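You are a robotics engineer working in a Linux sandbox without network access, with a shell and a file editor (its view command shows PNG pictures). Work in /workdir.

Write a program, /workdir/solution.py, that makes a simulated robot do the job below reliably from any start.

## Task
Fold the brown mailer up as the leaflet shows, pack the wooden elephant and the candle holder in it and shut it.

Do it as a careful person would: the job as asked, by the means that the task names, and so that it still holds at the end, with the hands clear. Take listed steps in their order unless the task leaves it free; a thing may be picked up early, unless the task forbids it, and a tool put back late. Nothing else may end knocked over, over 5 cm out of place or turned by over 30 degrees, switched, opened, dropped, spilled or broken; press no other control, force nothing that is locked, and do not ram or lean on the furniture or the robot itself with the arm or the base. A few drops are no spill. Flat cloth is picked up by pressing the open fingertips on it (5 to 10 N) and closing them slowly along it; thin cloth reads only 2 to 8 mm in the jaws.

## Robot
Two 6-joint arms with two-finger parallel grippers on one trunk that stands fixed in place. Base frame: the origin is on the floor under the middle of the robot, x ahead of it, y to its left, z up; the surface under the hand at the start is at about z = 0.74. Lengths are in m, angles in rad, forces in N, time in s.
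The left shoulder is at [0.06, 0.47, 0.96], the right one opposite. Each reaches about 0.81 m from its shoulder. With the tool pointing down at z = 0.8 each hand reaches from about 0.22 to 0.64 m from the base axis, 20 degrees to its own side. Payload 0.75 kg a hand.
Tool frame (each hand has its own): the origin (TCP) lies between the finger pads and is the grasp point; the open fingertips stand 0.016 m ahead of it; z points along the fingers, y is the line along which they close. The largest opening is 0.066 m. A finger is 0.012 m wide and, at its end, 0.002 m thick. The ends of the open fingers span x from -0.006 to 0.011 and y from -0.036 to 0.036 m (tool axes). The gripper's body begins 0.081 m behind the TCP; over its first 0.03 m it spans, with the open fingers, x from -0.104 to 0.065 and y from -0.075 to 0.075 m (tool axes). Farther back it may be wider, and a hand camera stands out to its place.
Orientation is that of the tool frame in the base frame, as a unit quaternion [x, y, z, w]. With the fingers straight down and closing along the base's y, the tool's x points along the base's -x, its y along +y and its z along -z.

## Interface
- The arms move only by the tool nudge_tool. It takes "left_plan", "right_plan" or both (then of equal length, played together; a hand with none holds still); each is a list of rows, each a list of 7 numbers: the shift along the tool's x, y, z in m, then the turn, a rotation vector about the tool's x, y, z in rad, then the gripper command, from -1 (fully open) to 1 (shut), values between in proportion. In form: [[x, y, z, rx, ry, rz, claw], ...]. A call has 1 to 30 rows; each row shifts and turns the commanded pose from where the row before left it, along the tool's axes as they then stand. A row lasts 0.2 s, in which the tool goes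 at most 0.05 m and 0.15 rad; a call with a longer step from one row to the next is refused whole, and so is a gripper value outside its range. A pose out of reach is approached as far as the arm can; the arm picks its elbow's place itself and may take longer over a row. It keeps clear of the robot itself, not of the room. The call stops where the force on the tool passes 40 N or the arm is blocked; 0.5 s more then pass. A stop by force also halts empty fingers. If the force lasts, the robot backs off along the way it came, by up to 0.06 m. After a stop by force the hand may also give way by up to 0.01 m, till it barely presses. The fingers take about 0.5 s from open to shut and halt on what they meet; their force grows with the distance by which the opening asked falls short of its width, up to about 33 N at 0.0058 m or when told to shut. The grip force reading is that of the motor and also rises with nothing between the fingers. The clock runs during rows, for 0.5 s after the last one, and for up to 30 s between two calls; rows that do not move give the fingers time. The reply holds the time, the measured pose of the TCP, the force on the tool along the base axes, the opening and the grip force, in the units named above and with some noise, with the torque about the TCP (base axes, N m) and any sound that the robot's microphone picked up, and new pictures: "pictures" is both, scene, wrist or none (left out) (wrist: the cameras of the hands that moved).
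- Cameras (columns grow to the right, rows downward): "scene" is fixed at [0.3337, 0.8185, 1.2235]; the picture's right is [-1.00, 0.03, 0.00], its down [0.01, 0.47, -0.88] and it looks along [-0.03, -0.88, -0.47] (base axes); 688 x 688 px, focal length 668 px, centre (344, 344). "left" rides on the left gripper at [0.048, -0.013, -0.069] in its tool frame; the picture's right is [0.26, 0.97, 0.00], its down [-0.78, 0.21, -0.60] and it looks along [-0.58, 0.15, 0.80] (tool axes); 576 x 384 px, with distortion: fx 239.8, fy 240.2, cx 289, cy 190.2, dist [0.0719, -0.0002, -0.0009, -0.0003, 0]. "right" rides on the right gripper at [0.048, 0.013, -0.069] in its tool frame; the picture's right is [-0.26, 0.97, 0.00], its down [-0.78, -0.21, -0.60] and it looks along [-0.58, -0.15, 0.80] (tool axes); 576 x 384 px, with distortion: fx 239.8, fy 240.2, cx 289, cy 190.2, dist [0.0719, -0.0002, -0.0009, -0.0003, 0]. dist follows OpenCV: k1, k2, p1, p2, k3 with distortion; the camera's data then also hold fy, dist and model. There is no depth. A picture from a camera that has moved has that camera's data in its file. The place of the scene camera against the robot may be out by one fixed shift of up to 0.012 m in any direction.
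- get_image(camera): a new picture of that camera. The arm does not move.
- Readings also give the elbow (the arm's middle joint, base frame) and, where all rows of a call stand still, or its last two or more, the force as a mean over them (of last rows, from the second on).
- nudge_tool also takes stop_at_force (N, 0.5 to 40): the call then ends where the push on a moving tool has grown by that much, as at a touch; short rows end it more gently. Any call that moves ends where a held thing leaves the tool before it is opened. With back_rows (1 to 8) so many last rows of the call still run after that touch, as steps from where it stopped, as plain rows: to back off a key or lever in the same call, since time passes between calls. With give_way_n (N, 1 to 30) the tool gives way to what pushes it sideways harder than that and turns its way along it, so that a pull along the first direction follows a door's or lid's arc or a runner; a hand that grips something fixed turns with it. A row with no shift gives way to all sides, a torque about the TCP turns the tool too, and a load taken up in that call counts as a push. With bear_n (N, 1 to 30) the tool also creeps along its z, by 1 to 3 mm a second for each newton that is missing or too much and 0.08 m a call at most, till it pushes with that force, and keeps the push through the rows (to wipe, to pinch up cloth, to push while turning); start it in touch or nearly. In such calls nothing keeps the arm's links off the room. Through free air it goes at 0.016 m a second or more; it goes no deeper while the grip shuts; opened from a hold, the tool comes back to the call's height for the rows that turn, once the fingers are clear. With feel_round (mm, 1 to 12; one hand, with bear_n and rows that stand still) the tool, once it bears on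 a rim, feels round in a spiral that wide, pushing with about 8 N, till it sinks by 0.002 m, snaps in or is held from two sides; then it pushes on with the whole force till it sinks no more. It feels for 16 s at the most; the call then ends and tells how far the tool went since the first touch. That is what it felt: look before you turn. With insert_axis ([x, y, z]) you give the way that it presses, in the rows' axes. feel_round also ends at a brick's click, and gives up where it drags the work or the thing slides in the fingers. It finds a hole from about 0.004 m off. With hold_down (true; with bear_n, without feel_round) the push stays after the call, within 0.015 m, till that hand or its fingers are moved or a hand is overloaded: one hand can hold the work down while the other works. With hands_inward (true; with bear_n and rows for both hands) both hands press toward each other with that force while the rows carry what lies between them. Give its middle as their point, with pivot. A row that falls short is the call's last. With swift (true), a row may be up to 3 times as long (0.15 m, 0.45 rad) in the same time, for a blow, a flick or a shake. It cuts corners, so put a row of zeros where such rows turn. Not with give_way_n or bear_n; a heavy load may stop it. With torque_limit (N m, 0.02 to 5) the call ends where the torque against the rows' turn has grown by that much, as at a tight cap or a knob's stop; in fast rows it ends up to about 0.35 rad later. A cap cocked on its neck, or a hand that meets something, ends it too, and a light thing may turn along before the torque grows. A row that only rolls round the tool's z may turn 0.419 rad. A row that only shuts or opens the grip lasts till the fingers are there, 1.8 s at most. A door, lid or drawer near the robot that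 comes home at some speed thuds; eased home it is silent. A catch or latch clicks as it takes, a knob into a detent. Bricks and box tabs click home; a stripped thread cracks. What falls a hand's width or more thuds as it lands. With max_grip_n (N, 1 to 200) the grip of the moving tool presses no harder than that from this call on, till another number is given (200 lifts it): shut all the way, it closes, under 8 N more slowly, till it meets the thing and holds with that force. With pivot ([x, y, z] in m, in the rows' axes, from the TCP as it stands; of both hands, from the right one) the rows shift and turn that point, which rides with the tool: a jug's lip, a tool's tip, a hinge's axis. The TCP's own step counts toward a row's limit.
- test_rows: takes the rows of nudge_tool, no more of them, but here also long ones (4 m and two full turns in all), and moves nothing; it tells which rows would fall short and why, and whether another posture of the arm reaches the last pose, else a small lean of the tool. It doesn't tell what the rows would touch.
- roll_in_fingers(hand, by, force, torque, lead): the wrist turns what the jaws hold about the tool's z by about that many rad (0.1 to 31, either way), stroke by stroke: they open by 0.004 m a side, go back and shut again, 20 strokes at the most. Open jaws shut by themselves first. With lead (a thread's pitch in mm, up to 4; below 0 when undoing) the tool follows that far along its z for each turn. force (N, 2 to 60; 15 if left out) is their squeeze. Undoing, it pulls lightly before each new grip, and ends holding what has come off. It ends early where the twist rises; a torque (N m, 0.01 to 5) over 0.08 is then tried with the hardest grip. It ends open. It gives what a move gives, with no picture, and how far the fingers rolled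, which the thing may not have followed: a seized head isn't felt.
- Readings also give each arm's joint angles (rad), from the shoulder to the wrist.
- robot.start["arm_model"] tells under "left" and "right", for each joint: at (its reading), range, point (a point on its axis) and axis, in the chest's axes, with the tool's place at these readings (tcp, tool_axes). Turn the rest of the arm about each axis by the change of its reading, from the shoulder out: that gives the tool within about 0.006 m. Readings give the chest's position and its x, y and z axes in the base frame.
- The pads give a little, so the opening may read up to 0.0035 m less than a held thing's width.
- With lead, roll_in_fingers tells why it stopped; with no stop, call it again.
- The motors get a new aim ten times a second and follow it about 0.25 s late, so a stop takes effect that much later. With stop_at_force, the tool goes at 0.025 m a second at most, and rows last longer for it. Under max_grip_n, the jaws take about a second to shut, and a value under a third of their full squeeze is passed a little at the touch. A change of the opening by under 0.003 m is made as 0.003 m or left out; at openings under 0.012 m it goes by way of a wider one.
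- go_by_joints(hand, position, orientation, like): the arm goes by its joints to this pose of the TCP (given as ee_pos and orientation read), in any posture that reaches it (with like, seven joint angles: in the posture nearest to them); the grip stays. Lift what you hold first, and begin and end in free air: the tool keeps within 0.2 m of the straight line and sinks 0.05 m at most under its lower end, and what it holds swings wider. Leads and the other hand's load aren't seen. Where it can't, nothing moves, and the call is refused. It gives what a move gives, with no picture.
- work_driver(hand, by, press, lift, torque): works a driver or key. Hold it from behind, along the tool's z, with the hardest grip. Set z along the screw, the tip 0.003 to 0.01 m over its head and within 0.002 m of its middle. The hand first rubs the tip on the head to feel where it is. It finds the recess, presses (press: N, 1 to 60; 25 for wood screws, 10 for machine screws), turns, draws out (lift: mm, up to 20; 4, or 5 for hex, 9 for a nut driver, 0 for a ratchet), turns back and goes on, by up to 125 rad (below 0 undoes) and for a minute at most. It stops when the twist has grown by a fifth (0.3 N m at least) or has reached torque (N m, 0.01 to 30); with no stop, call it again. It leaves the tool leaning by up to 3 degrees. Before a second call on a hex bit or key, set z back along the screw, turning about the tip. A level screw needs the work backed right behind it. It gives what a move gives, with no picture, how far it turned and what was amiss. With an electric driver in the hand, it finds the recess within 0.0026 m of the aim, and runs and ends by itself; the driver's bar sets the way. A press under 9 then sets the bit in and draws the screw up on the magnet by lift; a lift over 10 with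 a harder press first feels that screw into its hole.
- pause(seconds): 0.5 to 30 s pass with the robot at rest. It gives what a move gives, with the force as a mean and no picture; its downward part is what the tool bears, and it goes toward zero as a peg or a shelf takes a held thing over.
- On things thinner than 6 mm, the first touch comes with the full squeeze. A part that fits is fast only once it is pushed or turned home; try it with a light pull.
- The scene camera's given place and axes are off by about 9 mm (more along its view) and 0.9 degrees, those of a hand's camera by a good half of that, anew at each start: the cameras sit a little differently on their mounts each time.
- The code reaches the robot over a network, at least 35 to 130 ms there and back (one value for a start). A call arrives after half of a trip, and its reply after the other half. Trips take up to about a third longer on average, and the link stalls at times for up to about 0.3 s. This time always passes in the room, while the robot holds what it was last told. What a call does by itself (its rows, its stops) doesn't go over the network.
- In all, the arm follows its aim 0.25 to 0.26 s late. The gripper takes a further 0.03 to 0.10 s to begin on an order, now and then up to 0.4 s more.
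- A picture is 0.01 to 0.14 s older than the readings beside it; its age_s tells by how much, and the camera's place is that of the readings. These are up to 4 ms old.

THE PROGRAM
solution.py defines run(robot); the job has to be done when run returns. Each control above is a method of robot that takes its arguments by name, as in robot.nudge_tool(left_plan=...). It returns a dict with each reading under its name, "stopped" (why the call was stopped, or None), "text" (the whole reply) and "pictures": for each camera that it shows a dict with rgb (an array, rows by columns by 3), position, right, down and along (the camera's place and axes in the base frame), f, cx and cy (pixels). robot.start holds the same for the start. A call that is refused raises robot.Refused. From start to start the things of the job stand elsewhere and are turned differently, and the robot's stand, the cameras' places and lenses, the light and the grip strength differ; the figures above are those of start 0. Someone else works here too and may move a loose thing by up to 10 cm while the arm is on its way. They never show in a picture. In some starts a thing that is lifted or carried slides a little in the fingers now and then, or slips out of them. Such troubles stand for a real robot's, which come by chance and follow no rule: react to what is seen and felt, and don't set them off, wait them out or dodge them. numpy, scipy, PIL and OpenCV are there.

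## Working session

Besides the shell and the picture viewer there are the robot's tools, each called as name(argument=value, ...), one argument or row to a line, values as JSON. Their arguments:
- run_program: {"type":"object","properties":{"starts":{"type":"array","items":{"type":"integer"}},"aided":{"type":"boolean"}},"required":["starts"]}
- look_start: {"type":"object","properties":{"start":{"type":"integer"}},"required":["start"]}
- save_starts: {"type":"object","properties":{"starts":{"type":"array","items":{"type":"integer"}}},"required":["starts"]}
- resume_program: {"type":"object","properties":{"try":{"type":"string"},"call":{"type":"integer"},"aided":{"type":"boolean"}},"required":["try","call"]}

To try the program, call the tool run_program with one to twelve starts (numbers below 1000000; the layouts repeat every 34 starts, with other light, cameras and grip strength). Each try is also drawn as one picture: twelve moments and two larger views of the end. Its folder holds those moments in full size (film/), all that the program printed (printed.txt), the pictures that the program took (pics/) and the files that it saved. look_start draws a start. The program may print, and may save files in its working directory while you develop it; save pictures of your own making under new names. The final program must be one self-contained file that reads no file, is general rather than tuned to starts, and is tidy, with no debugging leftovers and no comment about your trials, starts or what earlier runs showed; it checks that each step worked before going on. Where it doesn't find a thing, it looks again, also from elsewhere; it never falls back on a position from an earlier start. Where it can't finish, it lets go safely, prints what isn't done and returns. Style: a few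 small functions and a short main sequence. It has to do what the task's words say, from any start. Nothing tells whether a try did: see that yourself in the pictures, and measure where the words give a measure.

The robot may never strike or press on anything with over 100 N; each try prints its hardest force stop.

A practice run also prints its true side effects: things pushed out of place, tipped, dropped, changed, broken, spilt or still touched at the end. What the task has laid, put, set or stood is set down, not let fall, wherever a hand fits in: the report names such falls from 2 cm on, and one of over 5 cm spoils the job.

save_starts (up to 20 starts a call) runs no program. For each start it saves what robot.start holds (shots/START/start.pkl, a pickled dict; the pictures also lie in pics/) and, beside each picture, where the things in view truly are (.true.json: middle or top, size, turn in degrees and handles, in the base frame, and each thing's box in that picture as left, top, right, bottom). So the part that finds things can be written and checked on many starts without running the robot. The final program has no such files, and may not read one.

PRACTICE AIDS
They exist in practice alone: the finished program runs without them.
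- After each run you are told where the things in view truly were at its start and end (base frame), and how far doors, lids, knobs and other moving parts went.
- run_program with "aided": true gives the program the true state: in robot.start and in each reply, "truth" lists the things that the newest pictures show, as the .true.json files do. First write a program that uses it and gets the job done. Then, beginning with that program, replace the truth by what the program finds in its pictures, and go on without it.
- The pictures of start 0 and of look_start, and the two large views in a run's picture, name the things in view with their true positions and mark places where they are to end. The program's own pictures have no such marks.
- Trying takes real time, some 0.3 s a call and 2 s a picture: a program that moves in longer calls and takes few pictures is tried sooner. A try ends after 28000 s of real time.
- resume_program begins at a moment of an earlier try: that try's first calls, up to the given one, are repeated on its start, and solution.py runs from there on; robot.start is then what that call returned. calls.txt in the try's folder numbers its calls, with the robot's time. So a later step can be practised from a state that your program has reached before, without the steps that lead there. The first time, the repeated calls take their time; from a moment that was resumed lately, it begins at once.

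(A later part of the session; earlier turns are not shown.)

```bash
cd /workdir; cat src/a_rig.py src/b_model.py
```

```text
"""Fold the mailer, pack the elephant and the candle holder, and shut it.

Places on the mailer are in its own frame, in mm: the origin lies under the middle of its floor, u points to the
lid, v to the left, w up. Hinge angles are in degrees from flat. A side is 1 (left) or -1 (right); every move is
written for the left hand and mirrored for the right.
"""
import re
from collections import namedtuple
from contextlib import contextmanager, suppress
from copy import copy

import cv2
import numpy as np
from scipy.ndimage import map_coordinates
from scipy.spatial import ConvexHull
from scipy.spatial.transform import Rotation

LEFT, RIGHT = 1, -1
NAME = {LEFT: 'left', RIGHT: 'right'}
TABLE = 0.74
UP = np.array([0, 0, 1.])
OPEN = 66
rad = np.radians


class Blocked(Exception):
    """A move was stopped, or lies out of reach."""


class Unfinished(Exception):
    """A step of the job has failed for good."""


# ---------------------------------------------------------------- geometry

def cos(degrees):
    return np.cos(rad(degrees))


def sin(degrees):
    return np.sin(rad(degrees))


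def ry(a):
    c, s = np.cos(a), np.sin(a)
    return np.array([[c, 0, s], [0, 1, 0], [-s, 0, c]])


def rz(a):
    c, s = np.cos(a), np.sin(a)
    return np.array([[c, -s, 0], [s, c, 0], [0, 0, 1]])


def turn_by(vector):
    return cv2.Rodrigues(np.asarray(vector, float))[0]


def turn_of(R):
    return Rotation.from_matrix(R).as_rotvec()


def wrap(a):
    return (a + np.pi) % (2 * np.pi) - np.pi


def lean(heading, tilt, roll=0):
    """The tool pointing down, its tip swung by tilt toward the heading; at roll 0 the jaws close across that."""
    return rz(rad(heading)) @ ry(np.pi - rad(tilt)) @ rz(rad(roll))


# ---------------------------------------------------------------- the arms

UPPER_ARM, ELBOW_BEND, FOREARM, HAND = 0.30585, 0.196, 0.3, 0.2
JOINT_RANGE = np.array([[-3.054, 3.054], [-1.815, 1.221], [0.035, 3.106],
                        [-3.054, 3.054], [-1.832, 2.199], [-3.054, 3.054]])
JOINT_STIFFNESS = np.array([100, 265, 265, 40, 70, 25.])
PARKED = np.array([0.55, -0.3, 1.95])

Way = namedtuple('Way', 'p R gap push')  # tool place (m), tool axes, opening (mm), force to exert (N)


def shoulder(side):
    return np.array([0.06, 0.47 * side, 0.96])


def chain(side, q):
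    """Tool place, tool axes, and a point and an axis of each joint."""
    turret = rz(-side * q[0])
    elbow = shoulder(side) + turret @ ry(q[1] + ELBOW_BEND) @ UP * UPPER_ARM
    forearm = turret @ ry(q[1] + q[2])
    wrist = elbow + forearm @ UP * FOREARM
    fork = forearm @ rz(-side * q[3])
    R = fork @ ry(q[4]) @ rz(-side * q[5])
    points = [shoulder(side), shoulder(side), elbow, elbow, wrist, wrist]
    axes = [-side * UP, turret[:, 1], turret[:, 1], -side * forearm[:, 2], fork[:, 1], -side * R[:, 2]]
    return wrist + R @ UP * HAND, R, np.array(points), np.array(axes)


def tool_pose(side, q):
    return chain(side, q)[:2]


def true_pose(side, q, seat):
    """The tool's pose on an arm whose shoulder is shifted and turned by seat."""
    (p, R), Q = tool_pose(side, q), turn_by(seat[3:])
    return shoulder(side) + seat[:3] + Q @ (p - shoulder(side)), Q @ R


def jacobian(side, q):
    p, _, points, axes = chain(side, q)
    return np.c_[np.cross(axes, p - points), axes].T


def postures(side, p, R):
    """Both sets of joint angles for a tool pose: the wrist bent one way, and the other."""
    w = p - R[:, 2] * HAND - shoulder(side)
    c = (w @ w - UPPER_ARM ** 2 - FOREARM ** 2) / (2 * UPPER_ARM * FOREARM)
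    if abs(c) > 1:
        raise Blocked('out of reach')
    bend, heading = np.arccos(c), np.arctan2(w[1], w[0])
    upper = np.arctan2(np.hypot(w[0], w[1]), w[2]) - np.arctan2(FOREARM * np.sin(bend), UPPER_ARM + FOREARM * c)
    arm = [-side * heading, upper - ELBOW_BEND, bend + ELBOW_BEND]
    M = (rz(heading) @ ry(upper + bend)).T @ R
    a, b = -side * np.arctan2(M[1, 2], M[0, 2]), -side * np.arctan2(M[2, 1], -M[2, 0])
    pitch = np.arccos(np.clip(M[2, 2], -1, 1))
    return np.r_[arm, a, pitch, b], np.r_[arm, wrap(a + np.pi), -pitch, wrap(b + np.pi)]


def follow(side, p, R, start):
    """Joint angles for a pose, near those given; the lean gives a little where the wrist is stretched straight."""
    exact = min(postures(side, p, R), key=lambda q: np.abs(q - start).sum())
    if abs(exact[4]) > 0.3 and abs(exact[3] - start[3]) < 0.6:
        return exact
    q, weight = np.r_[exact[:3], start[3:]], np.array([50, 50, 50, 1, 1, 1.])
    for _ in range(25):
        at, axes = tool_pose(side, q)
        J = jacobian(side, q) * weight[:, None]
        A, b = J.T @ J + 1e-3 * np.eye(6), J.T @ (np.r_[p - at, turn_of(R @ axes.T)] * weight)
        stay = max(0, 0.3 - abs(q[4])) ** 2
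        A[3, 3] += stay
        b[3] += stay * (start[3] - q[3])
        change = np.linalg.solve(A, b)
        size = np.abs(change).max()
        if size < 1e-5:
            break
        q = q + change * min(1, 0.4 / size)
    return q


def posture(side, p, R, bend):
    """Joint angles for a pose, with the wrist bent as asked (1, -1) or else as little turned as can be."""
    both = postures(side, p, R)
    if bend:
        return both[bend < 0]
    q = min(both, key=lambda q: abs(q[3]) + 0.7 * abs(q[5]))
    if abs(q[4]) > 0.3:
        return q
    return follow(side, p, R, np.r_[q[:3], 0, q[4] * np.cos(q[3]), wrap(q[3] + q[5])])


def joint_lead(q):
    """How far each joint's command has to lead it, against weight and friction, running down and running up."""
    _, R, _, axes = chain(RIGHT, q)
    hang = np.cross(UP, R[:, 2])
    fore = 3.7 * np.sin(q[1] + q[2])
    upper = 5.2 * np.sin(q[1] + ELBOW_BEND) + fore
    sag = np.array([0, 3.7 * upper, 1.8 * fore, 5.5 * hang @ axes[3], 5 * hang @ axes[4], 0])
    rub = np.array([2.8, 3 * abs(upper), 2.4 * abs(fore), 3.2, 3.5, 3.2])
    return (-sag - rub) / 1000, (rub - sag) / 1000


class Arm:
    """Where one arm is meant to be, and the commands that bring its soft joints there."""

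    def __init__(self, side, reply):
        self.side, self.name = side, NAME[side]
        self.offset = np.zeros(6)  # true joint angles less the read ones
        self.seat = np.zeros(6)    # shift and turn of the shoulder on the trunk
        self.mount = np.zeros(6)   # shift and turn of the camera on the hand
        self.gap = OPEN
        self.settle(reply)

    def read_pose(self, reply):
        return np.array(reply[self.name + '_ee_pos']), Rotation.from_quat(reply[self.name + '_orientation']).as_matrix()

    def read_joints(self, reply):
        return follow(self.side, *self.read_pose(reply), np.delete(reply[self.name + '_joint angles'], 2))

    def rebase(self, reply):
        """After a stop, the robot counts its rows from the pose that it reads."""
        q = self.read_joints(reply)
        self.told = self.read_pose(reply)
        p, R = tool_pose(self.side, q + np.mean(joint_lead(q), 0))
        self.bias = p - self.told[0], R @ self.told[1].T

    def settle(self, reply):
        """Take the arm's present place for its aim."""
        self.rebase(reply)
        self.q = self.read_joints(reply) + self.offset
        self.lead = np.mean(joint_lead(self.q), 0)
        self.way = self.here()

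    def here(self):
        return Way(*true_pose(self.side, self.q, self.seat), self.gap, np.zeros(3))

    def unseated(self, p, R):
        """A true pose as the arm would have it if its shoulder sat where it should."""
        Q = turn_by(-self.seat[3:])
        return shoulder(self.side) + Q @ (p - self.seat[:3] - shoulder(self.side)), Q @ R

    def posture(self, way, bend):
        return posture(self.side, *self.unseated(way.p, way.R), bend)

    def errors(self):
        return np.r_[self.offset, self.seat, self.mount]

    def recalibrate(self, errors):
        self.q = self.q + errors[:6] - self.offset
        self.offset, self.seat, self.mount = errors.reshape(3, 6)
        self.way = self.here()

    def command(self, q, push):
        """The joint command that brings the arm on to q and makes it push."""
        low, high = joint_lead(q)
        run = q - self.q
        self.lead = self.lead + np.clip(np.where(run > 0, high, low) - self.lead, -8 * abs(run), 8 * abs(run))
        self.q = q
        return q - self.offset + self.lead + jacobian(self.side, q)[:3].T @ push / JOINT_STIFFNESS

    def aim(self):
        return (*tool_pose(self.side, self.command(self.q, self.way.push)), self.gap)

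    def rows_needed(self, way, step, turn):
        far, round_ = np.linalg.norm(way.p - self.way.p), np.linalg.norm(turn_of(self.way.R.T @ way.R))
        return int(np.ceil(max(1, far * 1000 / step, round_ / turn) - 1e-6))

    def aims(self, way, count):
        """The commanded poses along a straight line to the way."""
        old, aims = self.way, []
        turn = turn_of(old.R.T @ way.R)
        for t in np.arange(1, count + 1) / count:
            q = follow(self.side, *self.unseated(old.p + t * (way.p - old.p), old.R @ turn_by(t * turn)), self.q)
            beyond = q - np.clip(q, *(JOINT_RANGE + [0.025, -0.025]).T + self.offset)
            if np.any(np.abs(beyond) > [0, 0, 0, 0, 0, 0.15]):  # the tool may do with a little less roll
                raise Blocked(f'a joint of the {self.name} arm is at its end')
            command = self.command(q - beyond, old.push + t * (way.push - old.push))
            aims.append((*tool_pose(self.side, command), old.gap + t * (way.gap - old.gap)))
        self.way = way
        return aims

    def row(self, p, R, gap):
        at, axes = self.told
        shift, turn = axes.T @ (p - self.bias[0] - at), turn_of(axes.T @ self.bias[1].T @ R)
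        share = min(1, 0.0495 / (np.linalg.norm(shift) + 1e-9), 0.149 / (np.linalg.norm(turn) + 1e-9))
        self.told, self.gap = (at + axes @ shift * share, axes @ turn_by(turn * share)), gap
        return [*(shift * share).tolist(), *(turn * share).tolist(), float(np.clip(1 - 2 * gap / OPEN, -1, 1))]


class Rig:
    """Both arms, and what is known of the mailer: its pose (x, y, yaw) and its hinge angles."""

    def __init__(self, robot):
        self.robot, self.reply = robot, robot.start
        self.arm = {side: Arm(side, robot.start) for side in NAME}
        self.box, self.fold = np.zeros(3), dict.fromkeys(list(PANELS)[1:], 0.)
        self.locked = {}  # the hinges that latched walls hold fast
        self.shots = []   # the newest pictures of it
        self.holder = 0   # the side whose hand holds the front wall
        self.clicks = 0   # clicks heard

    def call(self, tool, **arguments):
        reply = getattr(self.robot, tool)(**arguments)
        self.reply = {**self.reply, **reply}
        self.clicks += sum(line.count('click') for line in re.findall('heard:.*', reply['text']))
        return reply.get('stopped') or ''

    def wait(self, seconds):
        self.call('pause', seconds=seconds)

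    def opening(self, side):
        return self.reply[NAME[side] + '_grip_width'] * 1000

    def lag(self, side):
        """How far (mm) the tool has stayed from its aim, along u, v and w."""
        arm = self.arm[side]
        miss = true_pose(side, arm.read_joints(self.reply) + arm.offset, arm.seat)[0] - arm.way.p
        return 1000 * miss @ rz(self.box[2]) * [1, side, 1]

    def way(self, side, at, R, gap=0, finger=0, push=(0, 0, 0), tip=(2, 0, 16)):
        """The way that puts the tool's tip, or that of one finger (1, -1), at a place on the mailer."""
        mirror = np.diag([1, side, 1])
        frame = rz(self.box[2]) @ mirror
        tcp = np.array(at, float) - R @ (np.array(tip, float) + [0, finger * gap / 2, 0])
        return Way(np.r_[self.box[:2], TABLE] + frame @ tcp / 1000, frame @ R @ mirror, gap, frame @ np.array(push, float))

    def shifted(self, side, way, by, gap=None, push=(0, 0, 0)):
        frame = rz(self.box[2]) @ np.diag([1, side, 1])
        return Way(way.p + frame @ by / 1000, way.R, way.gap if gap is None else gap, frame @ push)

    def go(self, side, *ways, **options):
        self.move({side: ways}, **options)

    def braced(self, side, *ways, **options):
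        """Push along the ways while the other hand, which holds the mailer, pushes back."""
        hold = self.arm[-side].way
        back = [hold._replace(push=hold.push * UP - 0.7 * way.push * [1, 1, 0]) for way in ways]
        self.move({side: ways, -side: back}, **options)

    def move(self, ways, step=30, turn=0.1, hold=1, **options):
        """Lead each hand through its ways, at most step (mm) and turn (rad) a row, and rest for hold rows."""
        aims = {side: [] for side in ways}
        arms = {side: copy(arm) for side, arm in self.arm.items()}
        for targets in zip(*ways.values()):
            count = max(arms[side].rows_needed(way, step, turn) for side, way in zip(ways, targets))
            for side, way in zip(ways, targets):
                aims[side] += arms[side].aims(way, count)
        self.arm = arms
        self.play({side: poses + poses[-1:] * hold for side, poses in aims.items()}, **options)

    def play(self, aims, **options):
        while any(aims.values()):
            left = len(next(iter(aims.values())))
            plans = {NAME[s] + '_plan': [self.arm[s].row(*aim) for aim in poses[:30]] for s, poses in aims.items()}
            why, done = self.call('nudge_tool', **plans, **options), 30
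            if 'left the tool' in why:
                done = int(re.search(r'row (\d+)', why).group(1)) - 1
                for side, arm in self.arm.items():
                    aims.setdefault(side, [arm.aim()] * left)
                    arm.rebase(self.reply)
            elif why:
                self.halt(why)
            aims = {side: poses[done:] for side, poses in aims.items()}

    def halt(self, why):
        for arm in self.arm.values():
            arm.settle(self.reply)
        raise Blocked(why)

    def jump(self, side, q, splits=3):
        """Go by the joints, through free air."""
        arm = self.arm[side]
        before = arm.q, arm.lead
        command = arm.command(q, np.zeros(3))
        p, R = tool_pose(side, command)
        try:
            why = self.call('go_by_joints', hand=arm.name, position=p.tolist(), like=np.insert(command, 2, 0).tolist(),
                            orientation=Rotation.from_matrix(R).as_quat().tolist())
        except self.robot.Refused as refusal:
            arm.q, arm.lead = before
            if not splits:
                raise Blocked(str(refusal))
            self.jump(side, (arm.q + q) / 2, splits - 1)
            return self.jump(side, q, splits - 1)
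        arm.told, arm.bias = (p, R), (np.zeros(3), np.eye(3))
        arm.way = arm.here()
        if why:
            self.halt(why)

    def park(self, *sides):
        for side in sides:
            if np.abs(self.arm[side].q[:3] - PARKED).max() > 0.06:
                self.jump(side, np.r_[PARKED, self.arm[side].q[3:]])

    def travel(self, side, way, bend=0):
        """Go to a way over the parking place, where the wrist has room to turn."""
        q = self.arm[side].posture(way, bend)
        self.park(side)
        if np.abs(q[3:] - self.arm[side].q[3:]).max() > 0.3:
            self.jump(side, np.r_[PARKED, q[3:]])
        self.jump(side, q)
        self.grip(side, way.gap, hold=1)

    def grip(self, side, gap, hold=4, **options):
        if gap != self.arm[side].gap or options:
            self.go(side, self.arm[side].way._replace(gap=gap), hold=hold, **options)


# ---------------------------------------------------------------- the mailer's shape

Panel = namedtuple('Panel', 'parent hinge out outline')  # a point of its hinge, and the direction away from that
FRONT, BACK, LID, TUCK = 'front wall', 'back wall', 'lid', 'tuck flap'
FRONT_EAR, BACK_EAR, OUTER, TOP, INNER, WING = 'front ear', 'back ear', 'outer wall', 'wall top', 'inner wall', 'lid wing'


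def part(side, kind):
    return f'{NAME[side]} {kind}'


def cut_blank():
    """The panels of the flat blank, each after the one that it hangs on; outlines run clockwise."""
    def whole(half):
        return np.array(half + [(u, -v) for u, v in half[::-1]], float)

    panels = {'floor': Panel(None, None, None, whole([(-59, 93.3), (59, 93.3)])),
              FRONT: Panel('floor', (-59, 0), (-1, 0), whole([(-111, 0), (-113, 7), (-120, 11), (-120, 90), (-59, 90)])),
              BACK: Panel('floor', (59, 0), (1, 0), whole([(59, 90), (120, 90)])),
              LID: Panel(BACK, (120, 0), (1, 0), whole([(120, 82), (234.6, 82)])),
              TUCK: Panel(LID, (234.6, 0), (1, 0), whole([(234.6, 77), (266, 77), (281.5, 72.5), (288, 62), (290, 52)]))}
    ear = [(62, 90), (62, 144), (101, 144), (116, 120), (118.5, 90)]
    wing = [(122.5, 82), (122.5, 86), (128.5, 100), (141, 114), (156, 126), (170, 133), (210, 133), (228, 82)]
    for side in NAME:
        for kind, parent, outline in (
                (FRONT_EAR, FRONT, [(-u, v) for u, v in ear[::-1]]), (BACK_EAR, BACK, ear), (WING, LID, wing),
                (OUTER, 'floor', [(-60, 93.3), (-60, 154.3), (60, 154.3), (60, 93.3)]),
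                (TOP, part(side, OUTER), [(-58, 154.3), (-58, 161.1), (58, 161.1), (58, 154.3)]),
                (INNER, part(side, TOP), [(-57, 161.1), (-53, 220.5), (53, 220.5), (57, 161.1)])):
            outline = np.array(outline[::side], float) * [1, side]
            panels[part(side, kind)] = Panel(parent, (0, outline[0, 1]), (0, side), outline)
    return panels


PANELS = cut_blank()


def folded(fold):
    """For each panel, the turn and shift that take it from the flat blank's middle plane to its place."""
    places = {'floor': (np.eye(3), 1.5 * UP)}
    for name, panel in list(PANELS.items())[1:]:
        R, t = places[panel.parent]
        hinge = np.array([*panel.hinge, 0.])
        Q = turn_by(np.array([panel.out[1], -panel.out[0], 0]) * rad(fold.get(name, 0)))
        places[name] = R @ Q, t + R @ (hinge - Q @ hinge)
    return places


def on_panel(fold, name, point):
    R, t = folded(fold)[name]
    return R @ point + t
```

```bash
cd /workdir; cat src/c_vision.py
```

```text
# ---------------------------------------------------------------- pictures

class Shot:
    """A picture in which card is told from the table by its redness, with its camera's place and axes."""

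    def __init__(self, g, side):
        arm, lens = g.arm[side], g.reply['pictures'][NAME[side]]
        p, R = arm.read_pose(g.reply)
        axes = Rotation.from_matrix(np.column_stack([lens[k] for k in ('right', 'down', 'along')])).as_matrix()
        self.side, self.q, self.eye = side, arm.read_joints(g.reply), (R.T @ (lens['position'] - p), R.T @ axes)
        self.K = np.array([[lens['f'], 0, lens['cx'] - 0.5], [0, lens.get('fy', lens['f']), lens['cy'] - 0.5], [0, 0, 1]])
        self.mount_on(arm.errors())
        self.read(cv2.undistort(lens['rgb'], self.K, np.array(lens.get('dist', np.zeros(5)), float)))

    def mount_on(self, errors):
        offset, seat, mount = errors.reshape(3, 6)
        p, R = true_pose(self.side, self.q + offset, seat)
        self.C, self.R = p + R @ (self.eye[0] + mount[:3]), R @ turn_by(mount[3:]) @ self.eye[1]

    def read(self, rgb):
        log = np.log(cv2.GaussianBlur(rgb.astype('f4'), (0, 0), 0.8) + 4)
        pixels = np.dstack(np.mgrid[:rgb.shape[0], :rgb.shape[1]][::-1])
        x, y = np.moveaxis(self.cast(pixels, 0), 2, 0)
        self.on_table = (x > 0.1) & (x < 0.7) & (abs(y) < 0.7)
        middle = self.on_table & (x > 0.2) & (x < 0.52)
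        middle = middle if middle.sum() > 2000 else np.ones_like(middle)
        self.light = log[..., 1] - np.percentile(log[..., 1][middle], 90)
        red = log[..., 0] - log[..., 1]
        counts, levels = np.histogram(red[middle & (self.light > -0.6) & (rgb[..., 0] < 240)], 100, (-0.15, 0.35))
        counts = np.sqrt(np.convolve(counts, np.hanning(9), 'same'))
        self.red = red - levels[np.argmax(counts[:-14] + 0.75 * counts[14:])]
        self.teal = log[..., 1:].min(2) - log[..., 0] > 0.15
        excess = self.red - np.clip(0.025 - 0.058 * self.light, 0.035, 0.085)  # the table, too, is redder in the card's shade
        known = (self.light > np.where(excess > 0, -1.6, -0.85)) & ~self.teal
        known = cv2.morphologyEx(known.astype('u1'), cv2.MORPH_OPEN, np.ones((3, 3)))
        known = cv2.morphologyEx(known, cv2.MORPH_CLOSE, np.ones((5, 5)))
        self.known = cv2.erode(known, np.ones((5, 5)), borderValue=0)
        self.card = np.clip(excess / 0.025, -1, 1) * self.known
        self.small = cv2.resize(self.card.astype('f4'), None, fx=0.5, fy=0.5, interpolation=cv2.INTER_AREA)

    def project(self, points):
        seen = (points - self.C) @ self.R @ self.K.T
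        return seen[..., :2] / np.maximum(seen[..., 2:], 0.02)

    def cast(self, pixels, height):
        """Where the rays of these pixels come down to that height (mm) over the table."""
        rays = (pixels - self.K[:2, 2]) / self.K.diagonal()[:2] @ self.R.T[:2] + self.R[:, 2]
        return self.C[:2] + rays[..., :2] * (TABLE + height / 1000 - self.C[2]) / np.minimum(rays[..., 2:], -1e-3)


def sample(image, pixels):
    return map_coordinates(image, [pixels[..., 1], pixels[..., 0]], order=1, output=float)


def shoot(g, side):
    g.wait(0.5)
    g.call('get_image', camera=NAME[side])
    return Shot(g, side)


def shoot_from(g, side, *views):
    """Pictures of a hand's camera from these places (x, y, height in mm), with the tool's heading and tilt."""
    shots = []
    for x, y, height, heading, tilt in views:
        R = lean(heading * side, tilt)
        way = Way(np.array([x, y * side, height]) / 1000 + TABLE * UP + R @ [-0.048, 0, 0.069], R, OPEN, None)
        if shots:
            g.jump(side, g.arm[side].posture(way, 1))
        else:
            g.travel(side, way, 1)
        shots.append(shoot(g, side))
    g.park(side)
    return shots


# ---------------------------------------------------------------- fitting the mailer to pictures

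HINGES = list(PANELS)[1:]
MOST = {LID: 93, part(LEFT, OUTER): 93, part(RIGHT, OUTER): 93}  # where other panels stop them
ARM_ERRORS = np.array([25, 15, 15, 40, 40, 40, 6, 6, 6, 15, 15, 0, 4, 4, 4, 7, 7, 7]) / 1000  # their likely sizes
SHOT_ERRORS = np.array([0.6, 0.6, 0.6, 2, 2, 2]) / 1000


def trace_rims():
    """Points along every panel's outline with their outward normals, and the half planes of each panel's hull."""
    rims, hulls = [], np.tile([0, 0, -1e3], (len(PANELS), 12, 1))
    for i, panel in enumerate(PANELS.values()):
        for a, b in zip(panel.outline, np.roll(panel.outline, -1, 0)):
            length = np.linalg.norm(b - a)
            d = (b - a) / max(length, 1e-6)
            rims += [(*(a + d * t), -d[1], d[0], i) for t in np.arange(3, length - 2, 4)]
        planes = np.unique(ConvexHull(panel.outline).equations, axis=0)
        hulls[i, :len(planes)] = planes
    rims = np.array(rims)
    return np.c_[rims[:, :2], 0 * rims[:, 0]], np.c_[rims[:, 2:4], 0 * rims[:, 0]], rims[:, 4].astype(int), hulls


RIM, RIM_OUT, RIM_PANEL, HULLS = trace_rims()


def posed(box, places):
    """The axes and the origin of each panel in the base frame."""
    R, t = (np.array(x) for x in zip(*places.values()))
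    return rz(box[2]) @ R, t @ rz(box[2]).T / 1000 + [box[0], box[1], TABLE]


def carried(pose, panel, points):
    return np.einsum('nij,nj->ni', pose[0][panel], points) / 1000 + pose[1][panel]


def edges(shot, pose, chosen=slice(None)):
    """The rim points that show: panel, place on it, pixel, outward direction there, and whether card lies behind."""
    R, t = pose
    panel, rim, out = RIM_PANEL[chosen], RIM[chosen], RIM_OUT[chosen]
    eye = np.einsum('pji,pj->pi', R, shot.C - t) * 1000
    across = np.cross(np.cross(UP, out), eye[panel] - rim)
    across *= (np.sign((across * out).sum(1)) / (np.linalg.norm(across, axis=1) + 1e-9))[:, None]
    rim = rim + 1.5 * np.sign(across[:, 2:]) * UP
    beyond = carried(pose, panel, rim + 2.5 * across)
    rays = (beyond - shot.C) @ R * 1000
    share = -eye[:, 2:] / (rays[..., 2] + 1e-9)
    hits = eye[:, None, :2] + share[..., None] * rays[..., :2]
    hit = ((hits @ HULLS[..., :2].transpose(0, 2, 1) + HULLS[:, None, :, 2]).max(2) < 1) & (share > 0)
    depth = np.where(hit, (share - 1) * np.linalg.norm(rays[0], axis=1), np.inf).min(0)
    pixel = shot.project(carried(pose, panel, rim))
    normal = shot.project(beyond) - pixel
    normal /= np.linalg.norm(normal, axis=1, keepdims=True) + 1e-9
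    shows = (depth > 10) & (sample(shot.known, pixel) > 0.5) & ((beyond - shot.C) @ shot.R[:, 2] > 0.03)
    return panel[shows], rim[shows], pixel[shows], normal[shows], np.isfinite(depth[shows])


def edge_strength(shot, pixel, normal, inner, steps):
    """How much each step (pixels) outward from each point looks like the card's edge, from 0 to about 1."""
    def profile(image, shift):
        return sample(image, pixel[:, None] + (steps + shift)[:, None] * normal[:, None])

    shade = np.tanh(np.abs(profile(shot.light, -1) - profile(shot.light, 1)) / 0.25)
    colour = (profile(shot.card, -1.5) - profile(shot.card, 1.5)) / 2
    return np.where(inner[:, None], shade, colour) * (profile(shot.known, -2) * profile(shot.known, 2) > 0.9)


def cover(shots, pose):
    """Card pixels less table pixels within the mailer's outline."""
    corners = [np.c_[panel.outline, 0 * panel.outline[:, 0]] @ R.T / 1000 + t for panel, R, t in zip(PANELS.values(), *pose)]
    cuts, corners, total = np.cumsum([len(c) for c in corners])[:-1], np.vstack(corners), 0
    for shot in shots:
        mask = np.zeros(shot.small.shape, 'u1')
        for outline in np.split(((shot.project(corners) - 0.5) * 8).astype('i4'), cuts):
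            cv2.fillPoly(mask, [outline], 1, shift=4)
        total += 4 * cv2.sumElems(cv2.copyTo(shot.small, mask))[0]
    return total


def match(shots, box, fold):
    pose = posed(box, folded(fold))
    total = cover(shots, pose)
    for shot in shots:
        _, _, pixel, normal, inner = edges(shot, pose)
        total += 10 * (edge_strength(shot, pixel, normal, inner, np.arange(-2, 2.1)).max(1) - 0.4).sum()
    return total


def shift_to_fit(shots, box, fold, size):
    """Step the mailer's pose, in ever smaller steps from that size (m), to where it covers the most card."""
    places = folded(fold)
    best = cover(shots, posed(box, places))
    while size > 0.001:
        tries = box + np.vstack([np.eye(3), -np.eye(3)]) * size * [1, 1, 6]
        scores = [cover(shots, posed(b, places)) for b in tries]
        if max(scores) > best:
            box, best = tries[np.argmax(scores)], max(scores)
        else:
            size /= 2
    return box


def scan_table(shots, fold):
    """The mailer's pose, wherever it lies before the robot."""
    places = folded(fold)
    grid = np.mgrid[0.18:0.5:0.04, -0.24:0.25:0.04, -1:1.1:0.25].reshape(3, -1).T
    best = grid[np.argsort([cover(shots, posed(box, places)) for box in grid])[-5:]]
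    return max((shift_to_fit(shots, box, fold, 0.02) for box in best), key=lambda box: cover(shots, posed(box, places)))


def scan_hinges(shots, box, fold, hinges, cost=1):
    """Swing each of these hinges in turn to where it matches best, at that cost for each degree."""
    fold = dict(fold)
    for span, step in (170, 6), (12, 2):
        box = shift_to_fit(shots, box, fold, 0.004)
        for hinge in hinges:
            now = fold[hinge]
            tries = [a for a in now + np.arange(-span // step, span // step + 1) * step if -45 < a < MOST.get(hinge, 135)]
            fold[hinge] = max(tries, key=lambda a: match(shots, box, {**fold, hinge: a}) - cost * abs(a - now))
    return box, fold


def edge_errors(shot, state, reach, free):
    """How far (pixels) the edges lie from where the state puts them, weights for that, and its change with the state."""
    def pose_at(z):
        shot.mount_on(z[-18:])
        return posed(z[:3], folded(dict(zip(HINGES, z[3:]))))

    panel, rim, pixel, normal, inner = edges(shot, pose_at(state))
    steps = np.arange(-reach, reach + 0.01, 0.25)
    strength = edge_strength(shot, pixel, normal, inner, steps)
    strength = np.maximum(strength - 0.8 * strength.max(1, keepdims=True), 0) * (strength > 0.35)
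    found = strength.any(1)
    strength *= np.abs(steps - steps[strength.argmax(1)][:, None]) < 3
    errors = strength @ steps / (strength.sum(1) + 1e-9)
    weights = found * np.where(inner, 0.1, 0.5) / (1 + (errors / max(1, reach / 3)) ** 2)
    slopes = np.zeros((len(pixel), len(state)))
    for i in np.flatnonzero(free):
        pose = pose_at(state + 1e-5 * np.eye(len(state))[i])
        slopes[:, i] = ((shot.project(carried(pose, panel, rim)) - pixel) * normal).sum(1) / 1e-5
    pose_at(state)
    return errors, weights, slopes, (found & (abs(errors) < 2))[~inner]


def fit_edges(g, shots, hinge_slack, arm_slack=0, reaches=(10, 8, 6, 4, 3, 3)):
    """Fit pose, hinges and, if they are given slack, the arms' errors to the edges; gives the share of edges found."""
    x = np.r_[g.box, [g.fold[h] for h in HINGES], g.arm[LEFT].errors(), g.arm[RIGHT].errors(), np.zeros(6 * len(shots))]
    slack = np.r_[0.03, 0.03, 0.2, hinge_slack, np.tile(arm_slack * ARM_ERRORS, 2), np.tile(SHOT_ERRORS, len(shots))]
    unit, shared = np.eye(len(x)), 3 + len(HINGES)
    likely = np.r_[x[:shared], np.zeros(len(x) - shared)]
    for reach in reaches:
        A, b, found = unit.copy(), np.divide(likely - x, slack, out=0 * x, where=slack > 0), []
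        for i, shot in enumerate(shots):
            own = np.vstack([unit[:shared], unit[shared + 18 * (shot.side == RIGHT):][:18]])
            own[-6:] += unit[shared + 36 + 6 * i:][:6]
            errors, weights, slopes, near = edge_errors(shot, own @ x, reach, own @ slack)
            J = slopes @ own * slack
            A, b = A + J.T * weights @ J, b + J.T * weights @ errors
            found += near.tolist()
        x += slack * np.linalg.solve(A, b)
    g.box, g.fold = x[:3], dict(zip(HINGES, x[3:shared]))
    if arm_slack:
        for side, errors in zip(NAME, x[shared:shared + 36].reshape(2, 18)):
            g.arm[side].recalibrate(errors)
    return sum(found) / max(len(found), 60)


def fit_hinges(g, moved):
    return fit_edges(g, g.shots, [0 if hinge in g.locked else 10 if hinge in moved else 1.5 for hinge in HINGES])


def fit_expected(g, box, fold, expected):
    """Find the mailer near that pose, whether or not the hinges have moved as expected."""
    folds = [fold, {**fold, **expected}][:1 + bool(expected)]
    states = [scan_hinges(g.shots, box, fold, expected) for fold in folds]
    g.box, g.fold = max(states, key=lambda state: match(g.shots, *state))
    return fit_hinges(g, expected)


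def fit_others(g, expected):
    """Find the flaps that have been moved unawares."""
    fold = g.fold
    flaps = [hinge for hinge in HINGES if hinge not in g.locked and (hinge in expected or not hinge.endswith((TOP, INNER)))]
    g.box, g.fold = scan_hinges(g.shots, g.box, fold, flaps, 3)
    return fit_hinges(g, [hinge for hinge in flaps if hinge in expected or g.fold[hinge] != fold[hinge]])


def look(g, expected=None):
    """Update the mailer's pose and hinge angles from fresh pictures, and take more where they don't agree with it."""
    free, x = [side for side in NAME if side != g.holder], np.clip(1000 * g.box[0] + 15, 300, 390)
    beside, before = (x, 195, 290, -92, 3), (250, 150, 320, -48, 3)
    high, low = (300, 240, 400, -75, 8), (x - 30, 260, 170, -85, 22)
    expected = {hinge: angle for hinge, angle in (expected or {}).items() if hinge not in g.locked}
    box, fold, g.shots = g.box, g.fold, []
    first = (beside, low) if expected.get(LID, 0) > 80 else (beside, before)[:3 - len(free)]
    for views, enough in (first, 0.72), ((high, before), 0.6):
        for side in free:
            g.shots += shoot_from(g, side, *views)
        found = fit_expected(g, box, fold, expected)
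        if found < 0.6:
            found = fit_expected(g, scan_table(g.shots[-3:], {**fold, **expected}), fold, expected)
        if found < 0.8:
            found = fit_others(g, expected)
        if found > enough:
            return
    raise Unfinished('find the mailer')


def survey(g):
    """Find the flat blank, and learn from its outline how far each hand truly is from where it is read."""
    views = ((330, 110, 300, -95, 8), (330, 200, 290, -92, 3), (250, 150, 320, -48, 3), (290, 80, 230, -10, -20),
             (270, 60, 190, -50, -15), (300, 200, 170, -90, 30), (380, 60, 220, -130, 0), (290, 20, 170, -55, 10),
             (380, 170, 190, -125, 30), (290, 190, 190, -55, 32))
    g.park(LEFT, RIGHT)
    for _ in range(3):
        shots = shoot_from(g, LEFT, *views) + shoot_from(g, RIGHT, *views)
        g.box = shift_to_fit(shots, scan_table(shots[:2] + shots[len(views):][:2], g.fold), g.fold, 0.01)
        if fit_edges(g, shots, np.zeros(len(HINGES)), 1, (30, 25, 20, 15, 10, 6, 4, 3, 3)) > 0.75:
            return
        for arm in g.arm.values():
            arm.recalibrate(np.zeros(18))
    raise Unfinished('find the flat mailer')


# ---------------------------------------------------------------- finding the things to pack

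# Size and width in the jaws (mm), the turn from the outline's main axis to the body's, and the place (v) in the mailer.
Thing = namedtuple('Thing', 'name size grip skew berth')
HOLDER = Thing('candle holder', (53, 53, 20), (45, 58), 0, -29)
ELEPHANT = Thing('wooden elephant', (86, 52, 17), (18, 56), 12, 35)
THINGS = HOLDER, ELEPHANT


def sight(shot, thing, least=0.5):
    """The thing's middle and heading, if at least that share of it shows, by its colour, over the table."""
    colour = shot.teal & (shot.light > -2.2) if thing is HOLDER else (shot.red > 0.27) & (shot.light + shot.red > -1)
    mask = cv2.morphologyEx((colour & shot.on_table).astype('u1'), cv2.MORPH_OPEN, np.ones((2, 2)), anchor=(0, 0))
    count, labels = cv2.connectedComponents(cv2.dilate(mask, np.ones((7, 7))))
    sizes = np.bincount(labels[mask > 0], minlength=count)
    if sizes.max() < 40:
        return None
    points = shot.cast(np.argwhere((labels == sizes.argmax()) & colour)[:, ::-1], thing.size[2] / 2)
    longest = np.linalg.eigh(np.cov(points.T))[1][:, 1]
    heading = np.degrees(np.arctan2(longest[1], longest[0])) + thing.skew
    axes = rz(rad(heading))[:2, :2]
    low, high = (points @ axes).min(0), (points @ axes).max(0)
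    if not least < np.prod((high - low) * 1000 / thing.size[:2]) < 2.2:
        return None
    return axes @ (low + high) / 2, heading


def search(g, thing):
    """Look over the table, beginning on the side where the thing belongs, until it shows."""
    first = np.sign(thing.berth)
    for view in (340, 470, 380, -90, -12), (340, 220, 380, -90, -8), (380, 330, 380, 0, -28), (280, 100, 380, -30, -10):
        for side in first, -first:
            seen = side != g.holder and sight(shoot_from(g, side, view)[0], thing)
            if seen:
                return seen
    raise Unfinished(f'find the {thing.name}')


def is_packed(g, thing):
    sights = [seen[0] for seen in (sight(shot, thing, 0.2) for shot in g.shots) if seen]
    return any(np.all(np.abs((spot - g.box[:2]) @ rz(g.box[2])[:2, :2]) < [0.05, 0.075]) for spot in sights)
```

```bash
cd /workdir; sed -n 1,300p src/d_steps.py
```

```text
# ---------------------------------------------------------------- holding the mailer

def down(force):
    return 0, 0, -force


def bear_down(g, sides, way, force):
    """Bring hands down along way(side, w, force), feel at what height the card stops them, and press on it there."""
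    g.move({side: [way(side, w) for w in (50, 20, 10, 5, 2)] + [way(side, 0, 2), way(side, 0, 5)] for side in sides}, hold=3)
    met = {side: g.lag(side)[2] for side in sides}
    if max(met.values()) > 12:
        raise Blocked('something is in the way of the fingers')
    g.move({side: [way(side, met[side] + 6 * (1 - t), force * t) for t in (0.5, 0.7, 0.85, 1)] for side in sides})
    return met


@contextmanager
def pinned(g, side, u, v, R, force, gap=0, slant=0, height=3):
    """Keep the card pressed to the table with the finger tips, which come in at a slant if need be."""
    def way(_, w, force=0):
        return g.way(side, (u, v + slant * max(0, w - 8) / 77, height + w), R, gap, push=down(force))

    g.travel(side, way(side, 85))
    met = bear_down(g, [side], way, force)[side]
    yield
    g.go(side, *[way(side, w) for w in (met, met + 8, 30, 85)])
    g.park(side)


def drag(g, goal, spots):
    """Press each hand on its spot (u, v and lean), and drag the blank under them to that pose."""
    def way(side, w, force=0):
        u, v, R = spots[side]
        return g.way(side, (u, v, 3 + w), rz(-side * g.box[2]) @ R, push=down(force))

    for side in spots:
        g.travel(side, way(side, 85))
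    met = bear_down(g, spots, way, 11)
    start, run, ways = g.box, goal - g.box, {side: [g.arm[side].way] for side in spots}
    count = int(np.ceil(max(np.linalg.norm(run[:2]) / 0.008, abs(run[2]) / 0.05, 1)))
    for t in np.arange(1, count + 1) / count:
        g.box = start + run * t
        for side, steps in ways.items():
            step = way(side, met[side], 11)
            pull = step.p - steps[-1].p
            steps.append(step._replace(push=step.push + 6 * pull / max(0.002, np.linalg.norm(pull))))
    g.move(ways)
    g.move({side: [way(side, w, 4), way(side, w), way(side, w + 6), way(side, 85)] for side, w in met.items()})
    g.park(*spots)


def back_stage(g):
    """0 while the back wall lies flat, 1 while it leans, 2 once it stands."""
    return np.searchsorted([15, 60], g.fold[BACK])


def draw_out(g):
    """Drag the mailer out from under the robot's platform, with one hand in its middle."""
    u, tilt = ((110, 5), (45, 5), (-5, -8))[back_stage(g)]
    drag(g, g.box + [0.06, 0, 0], {LEFT if g.box[1] > 0 else RIGHT: (u, 0, lean(-180, tilt))})


def slide(g, x):
    """Drag the blank toward x by spots that its walls leave free, as far as these stay clear of the platform."""
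    def u_at(side, ahead):
        return (1000 * (ahead - g.box[0]) + v * side * np.sin(g.box[2])) / np.cos(g.box[2])

    least, most, v, tilt = ((40, 100, 118, 14), (35, 35, 120, 14), (-5, 20, 190, 35))[back_stage(g)]
    us = {side: min(np.clip(u_at(side, 0.3), least, most), u_at(side, 0.41)) for side in NAME}
    if any(u < u_at(side, 0.26) for side, u in us.items()):
        return draw_out(g)
    goal = [max(x, 0.275 - min(us.values()) / 1000), 0, 0]
    drag(g, goal, {side: (u, v, lean(-90, tilt)) for side, u in us.items()})


def lies_at(g, x, slack=1):
    return np.all(np.abs(g.box - [x, 0, 0]) < slack * np.array([0.01, 0.015, 0.08]))


def place(g, x):
    """See to it that the blank lies square at x before the robot."""
    ensure(g, 'slide the blank into place', lambda: lies_at(g, x), lambda: slide(g, x))


def hold_front(g, side, v=60, w=30, x=0.385):
    """Take the front wall in one hand, stand it upright, bring the mailer to x and press it on the table there."""
    def way(w, gap=0, u=-59, force=0):
        return g.way(side, (u, v, w), lean(-90, 8, 180), gap, push=down(force))

    if g.holder != side or not lies_at(g, x, 3):
        if side * g.box[2] > 0.2:  # this wrist does not turn so far
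            hold_front(g, -side, v, w, x)
        let_go(g)
        slope = np.clip(g.fold[FRONT], 35, 90)
        gap, u, back = (26, -59, 25) if slope > 80 else (OPEN, -59 - 32 * cos(slope) / sin(slope), 0)
        ensure(g, 'draw the mailer out', lambda: way(w, gap, u).p[0] - gap / 2000 > 0.205, lambda: draw_out(g))
        g.travel(side, way(110, gap, u - back))
        g.go(side, way(70, gap, u), way(max(12, w - 61 * (1 - sin(slope))), gap, u))
    elif g.fold[FRONT] < 85:
        g.go(side, way(w - 4, 14), hold=4)
    else:
        return
    g.go(side, way(w, 0, -60), step=5, hold=5)
    g.holder, g.fold[FRONT] = side, 90
    if not 1 < g.opening(side) < 8:
        raise Blocked('the front wall is not in the fingers')
    g.box = np.array([x, 0, 0])
    g.go(side, way(w), way(w), way(w - 4), way(w - 8), step=10, turn=0.05, hold=2)
    met = w - 8 + g.lag(side)[2]  # the wall may have crept up between the fingers
    g.go(side, way(met + 2, force=6), way(met, force=9))
    look(g, {FRONT: 88})


def let_go(g):
    side = g.holder
    if side:
        held, latched = g.arm[side].way, bool(g.locked)
        gap, back = (23, 0) if latched else (OPEN, -13)
        ways = [((0, 0, 0), 0), ((back / 2, 0, 0), min(gap, 33)), ((back, 0, 0), gap), ((back, 0, 0), gap),
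                ((back, 0, 0), gap), ((back, 0, 50), gap), ((-25, 0, 90), gap)]
        g.go(side, *[g.shifted(side, held, by, gap) for by, gap in ways])
        g.park(side)
        g.holder = 0
        look(g, {FRONT: 90 if latched else 53})


def centre(g, x):
    """Free both hands, with the mailer standing near x before the robot."""
    if not lies_at(g, x, 3):
        hold_front(g, LEFT if g.box[2] < 0 else RIGHT, 28, 20, x)
    let_go(g)


def withdraw(g):
    """Bring both hands out of whatever they are in, the working one first."""
    for side in sorted(NAME, key=lambda s: s == g.holder):
        if np.abs(g.arm[side].q[:3] - PARKED).max() > 0.06:
            way = g.arm[side].way._replace(push=np.zeros(3))
            opened = way._replace(gap=min(OPEN, max(way.gap, g.opening(side)) + 10))
            clear = opened._replace(p=way.p - 0.08 * way.R[:, 2])
            for ways in ((way, opened, opened, opened), (clear,), (clear._replace(p=clear.p + 0.04 * UP),)):
                with suppress(Blocked):
                    g.go(side, *ways, step=15, max_grip_n=200)
            with suppress(Blocked):
                g.park(side)
    g.holder = 0


# ---------------------------------------------------------------- front and back walls

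def prise(g, u, hinge, width, top, force):
    """Lift a flat flap on the left by its edge, with the pad of one finger, till it stays a little raised."""
    def way(r, w, push=(0, 0, 0)):
        return g.way(LEFT, (u, hinge + r, w), lean(-90, 8, -90), OPEN, 1, push)

    def arc(a):
        r = width - np.interp(a, [15, 50], [1, 3])
        along, across = np.array([0, cos(a), sin(a)]), np.array([0, -sin(a), cos(a)])
        return way(r * cos(a), r * sin(a), 1.5 * min(a / 25, 1) * across - force * np.interp(a, [20, 45], [1, 0.7]) * along)

    g.travel(LEFT, way(width + 15, 70))
    g.braced(LEFT, *[way(width + 10, w) for w in (20, 8, 0)], way(width + 6, -1, down(2)), way(width + 2, -1, down(2)),
             *[way(width - 1, -1, (0, -f, -3)) for f in (2, force / 2, force)])
    g.braced(LEFT, *map(arc, np.r_[np.arange(0, 24, 1.5), np.linspace(25, top, (top - 22) // 3)]))
    g.braced(LEFT, way(width + 12, width * sin(top)), way(width + 15, 80))
    g.park(LEFT)


def prise_wing(g):
    place(g, 0.255)
    with pinned(g, RIGHT, 185, 50, lean(-90, 35), 18):
        prise(g, 190, 82, 51, 45, 8.5)


def prise_ear(g):
    place(g, 0.378)
    with pinned(g, RIGHT, -18, 16, lean(-99, 11, 82), 17, slant=20):
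        prise(g, -88, 90, 54, 50, 7)


def under_lid(g, angle, v, tilt, lift=0, gap=OPEN):
    """The left hand astride the lid's edge, one finger behind it, with the back wall at that angle."""
    Q = ry(-rad(angle))
    return g.way(LEFT, [59, 0, 0] + Q @ [121, v, lift], Q @ lean(-90, tilt, -90), gap, 1)


def raise_back(g):
    """Slip a finger under the raised wing and the lid, and swing the back wall up by them."""
    def arc(v, *angles):
        return [under_lid(g, a, v, np.interp(a, [0, 10, 30, 50, 90], [60, 68, 88, 100, 110])) for a in angles]

    if g.fold[BACK] < 8:
        ensure_fold(g, 'lift a wing', lambda: prise_wing(g), 12, {part(LEFT, WING): 20})
    place(g, 0.255)
    with pinned(g, RIGHT, -28, 40, lean(-180, 2), 17):
        g.travel(LEFT, under_lid(g, 0, 160, 60, 80), -1)
        entry = (160, 50), (150, 12), (148, 1), (135, 0), (120, 0), (105, 2)
        g.go(LEFT, *[under_lid(g, 0, v, 60, w) for v, w in entry], under_lid(g, 1, 92, 60, 1))
        g.go(LEFT, *arc(92, 3, 6, 10, 15, 20, 30, 40, 48, 35, 20, 12), *arc(70, 12, *range(20, 91, 10), 97))
        g.wait(5)
        g.go(LEFT, *arc(70, 85, 70, 55, 45), under_lid(g, 45, 210, 95))
        g.park(LEFT)


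def crease_back(g):
    """Bend the back wall far over, so that it springs back to upright."""
    def way(a, v=66, off=4):
        r, heading, tilt, roll = (np.interp(a, [45, 90, 150], x) for x in
                                  ((115, 95, 58), (-105, -128, -130), (80, 80, 45), (-22, 0, -35)))
        return g.way(LEFT, on_panel({BACK: a}, BACK, (59 + r, v, -off)), lean(heading, tilt, roll))

    place(g, 0.315)
    start = g.fold[BACK]
    with pinned(g, RIGHT, -10, 155, lean(-90, 42), 19, OPEN):
        g.travel(LEFT, way(start, 190, 20), -1)
        g.go(LEFT, way(start, 66, 20), *map(way, np.arange(170, start, -10)[::-1]))
        g.wait(6)
        g.go(LEFT, *map(way, range(150, 74, -15)), way(75, 190))
        g.park(LEFT)


def raise_front(g):
    """Lift the front wall a little by its raised ear, then get a finger under it and swing it up."""
    def by_ear(a, v, w, gap=44):
        Q = ry(rad(a))
        return g.way(LEFT, [-59, 0, 1.5] + Q @ [-38, v, w], Q @ lean(-90, 47, -90) @ ry(rad(-0.3 * a)), gap, 1)

    def under(a, v=78, lift=0):
        R = lean(*(np.interp(a, [10, 60], x) for x in ((-90, -63), (57, 60), (-90, -71))))
        return g.way(LEFT, (-59 - 46 * cos(a) - 6 * sin(a), v, 1 + 46 * sin(a) + lift), R, OPEN, 1)

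    if g.fold[FRONT] < 12:
        ensure_fold(g, 'lift an ear', lambda: prise_ear(g), 12, {part(LEFT, FRONT_EAR): 22})
    place(g, 0.378)
    with pinned(g, RIGHT, -18, 16, lean(-99, 11, 82), 17, slant=20):
        g.travel(LEFT, by_ear(0, 170, 70), -1)
        if g.fold[FRONT] < 12:
            g.go(LEFT, by_ear(0, 165, 12), by_ear(0, 155, 1), by_ear(0, 125, 1), by_ear(0, 110, 5))
            g.go(LEFT, *[by_ear(0, 101, 9, gap) for gap in (44, 36, 28, 20, 12, 4, 0)], hold=3)
            g.go(LEFT, *[by_ear(a, 101, 9, 0) for a in range(4, 41, 4)])
            g.wait(2)
            g.go(LEFT, *[by_ear(a, 101, 9, 0) for a in (35, 28, 22)], by_ear(20, 103, 6, 20), by_ear(20, 150, 35, 30))
        g.go(LEFT, under(0, 165, 20), *[under(0, v, 2) for v in (150, 105, 90, 78)])
        g.go(LEFT, *map(under, (10, 18, *range(25, 106, 10))))
        g.wait(4)
        g.go(LEFT, *map(under, (90, 70, 55, 45)), under(45, 170, 30))
        g.park(LEFT)


# ---------------------------------------------------------------- ears and side walls

def fold_ear(g, side, wall):
    """Bend an ear far in with the shut fingers, so that it springs back to square."""
    hold_front(g, -side)
    if wall == BACK:
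        kind, u, bend, top, sweep, give = BACK_EAR, 87, -1, 165, (-45, 158), 15
        stance = (-112, -60), (45, 55), (150, 91)
    else:
        kind, u, bend, top, sweep, give = FRONT_EAR, -81, 1, 145, (-18, 158), 0
        stance = (-68, -103), (50, 51), (-27, -119)
    ear = part(LEFT, kind)

    def way(a, r=38):
        fold = {wall: g.fold[wall] - np.interp(a, [95, 150], [0, give]), ear: a}
        return g.way(side, on_panel(fold, ear, (u, 90 + r, -4)), lean(*(np.interp(a, sweep, x) for x in stance)))

    start = np.clip(g.fold[part(side, kind)], -26, 0) - 19
    g.travel(side, g.shifted(side, way(start, 80), (0, 0, 60)), bend)
    g.go(side, way(start, 50), way(start), *map(way, np.r_[0:101:10, np.linspace(110, top, 5)]))
    g.wait(5)
    g.go(side, *map(way, (140, 120, 100, 85, 70)), g.shifted(side, way(70), (0, 70, 60)))
    g.park(side)


def square_back(g):
    """Push the back wall upright again, and pinch the raised wing flat."""
    def way(a, v=72, lift=0, gap=OPEN):
        return under_lid(g, a, v, np.interp(a, [50, 90], [90, 112]), lift, gap)

    hold_front(g, RIGHT)
    start = g.fold[BACK]
    g.travel(LEFT, way(start, 190, -10), -1)
    g.go(LEFT, way(start, 72, -10), *map(way, np.linspace(start + 5, 96, 3)))
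    g.go(LEFT, *[way(96, 86, -2, gap) for gap in (66, 50, 35, 20, 8, 0)], hold=8)
    g.go(LEFT, way(92, 86, -2, 20), way(88, 86, -2, 50), way(84, 86, -6), under_lid(g, 84, 210, 92, -30))
    g.park(LEFT)


def beside(g, side, v, w, tilt, gap=OPEN, swing=0, u=-10, push=(0, 0, 0)):
    """The outer finger's tip at (v, w), the jaws across the side wall and swung aside from the lid."""
    return g.way(side, (u, v, w), lean(-90, tilt, -90) @ ry(-rad(swing)), gap, 1, push)


def raise_side(g, side):
    """Lift the mailer to get a finger under the side strip, swing that up, and crease it at the wall's top."""
    def up(a):
        return beside(g, side, 93.3 + 102 * cos(a) + 2 * sin(a), 1 + 102 * sin(a), np.interp(a, [0, 50], [57, 70]))
```

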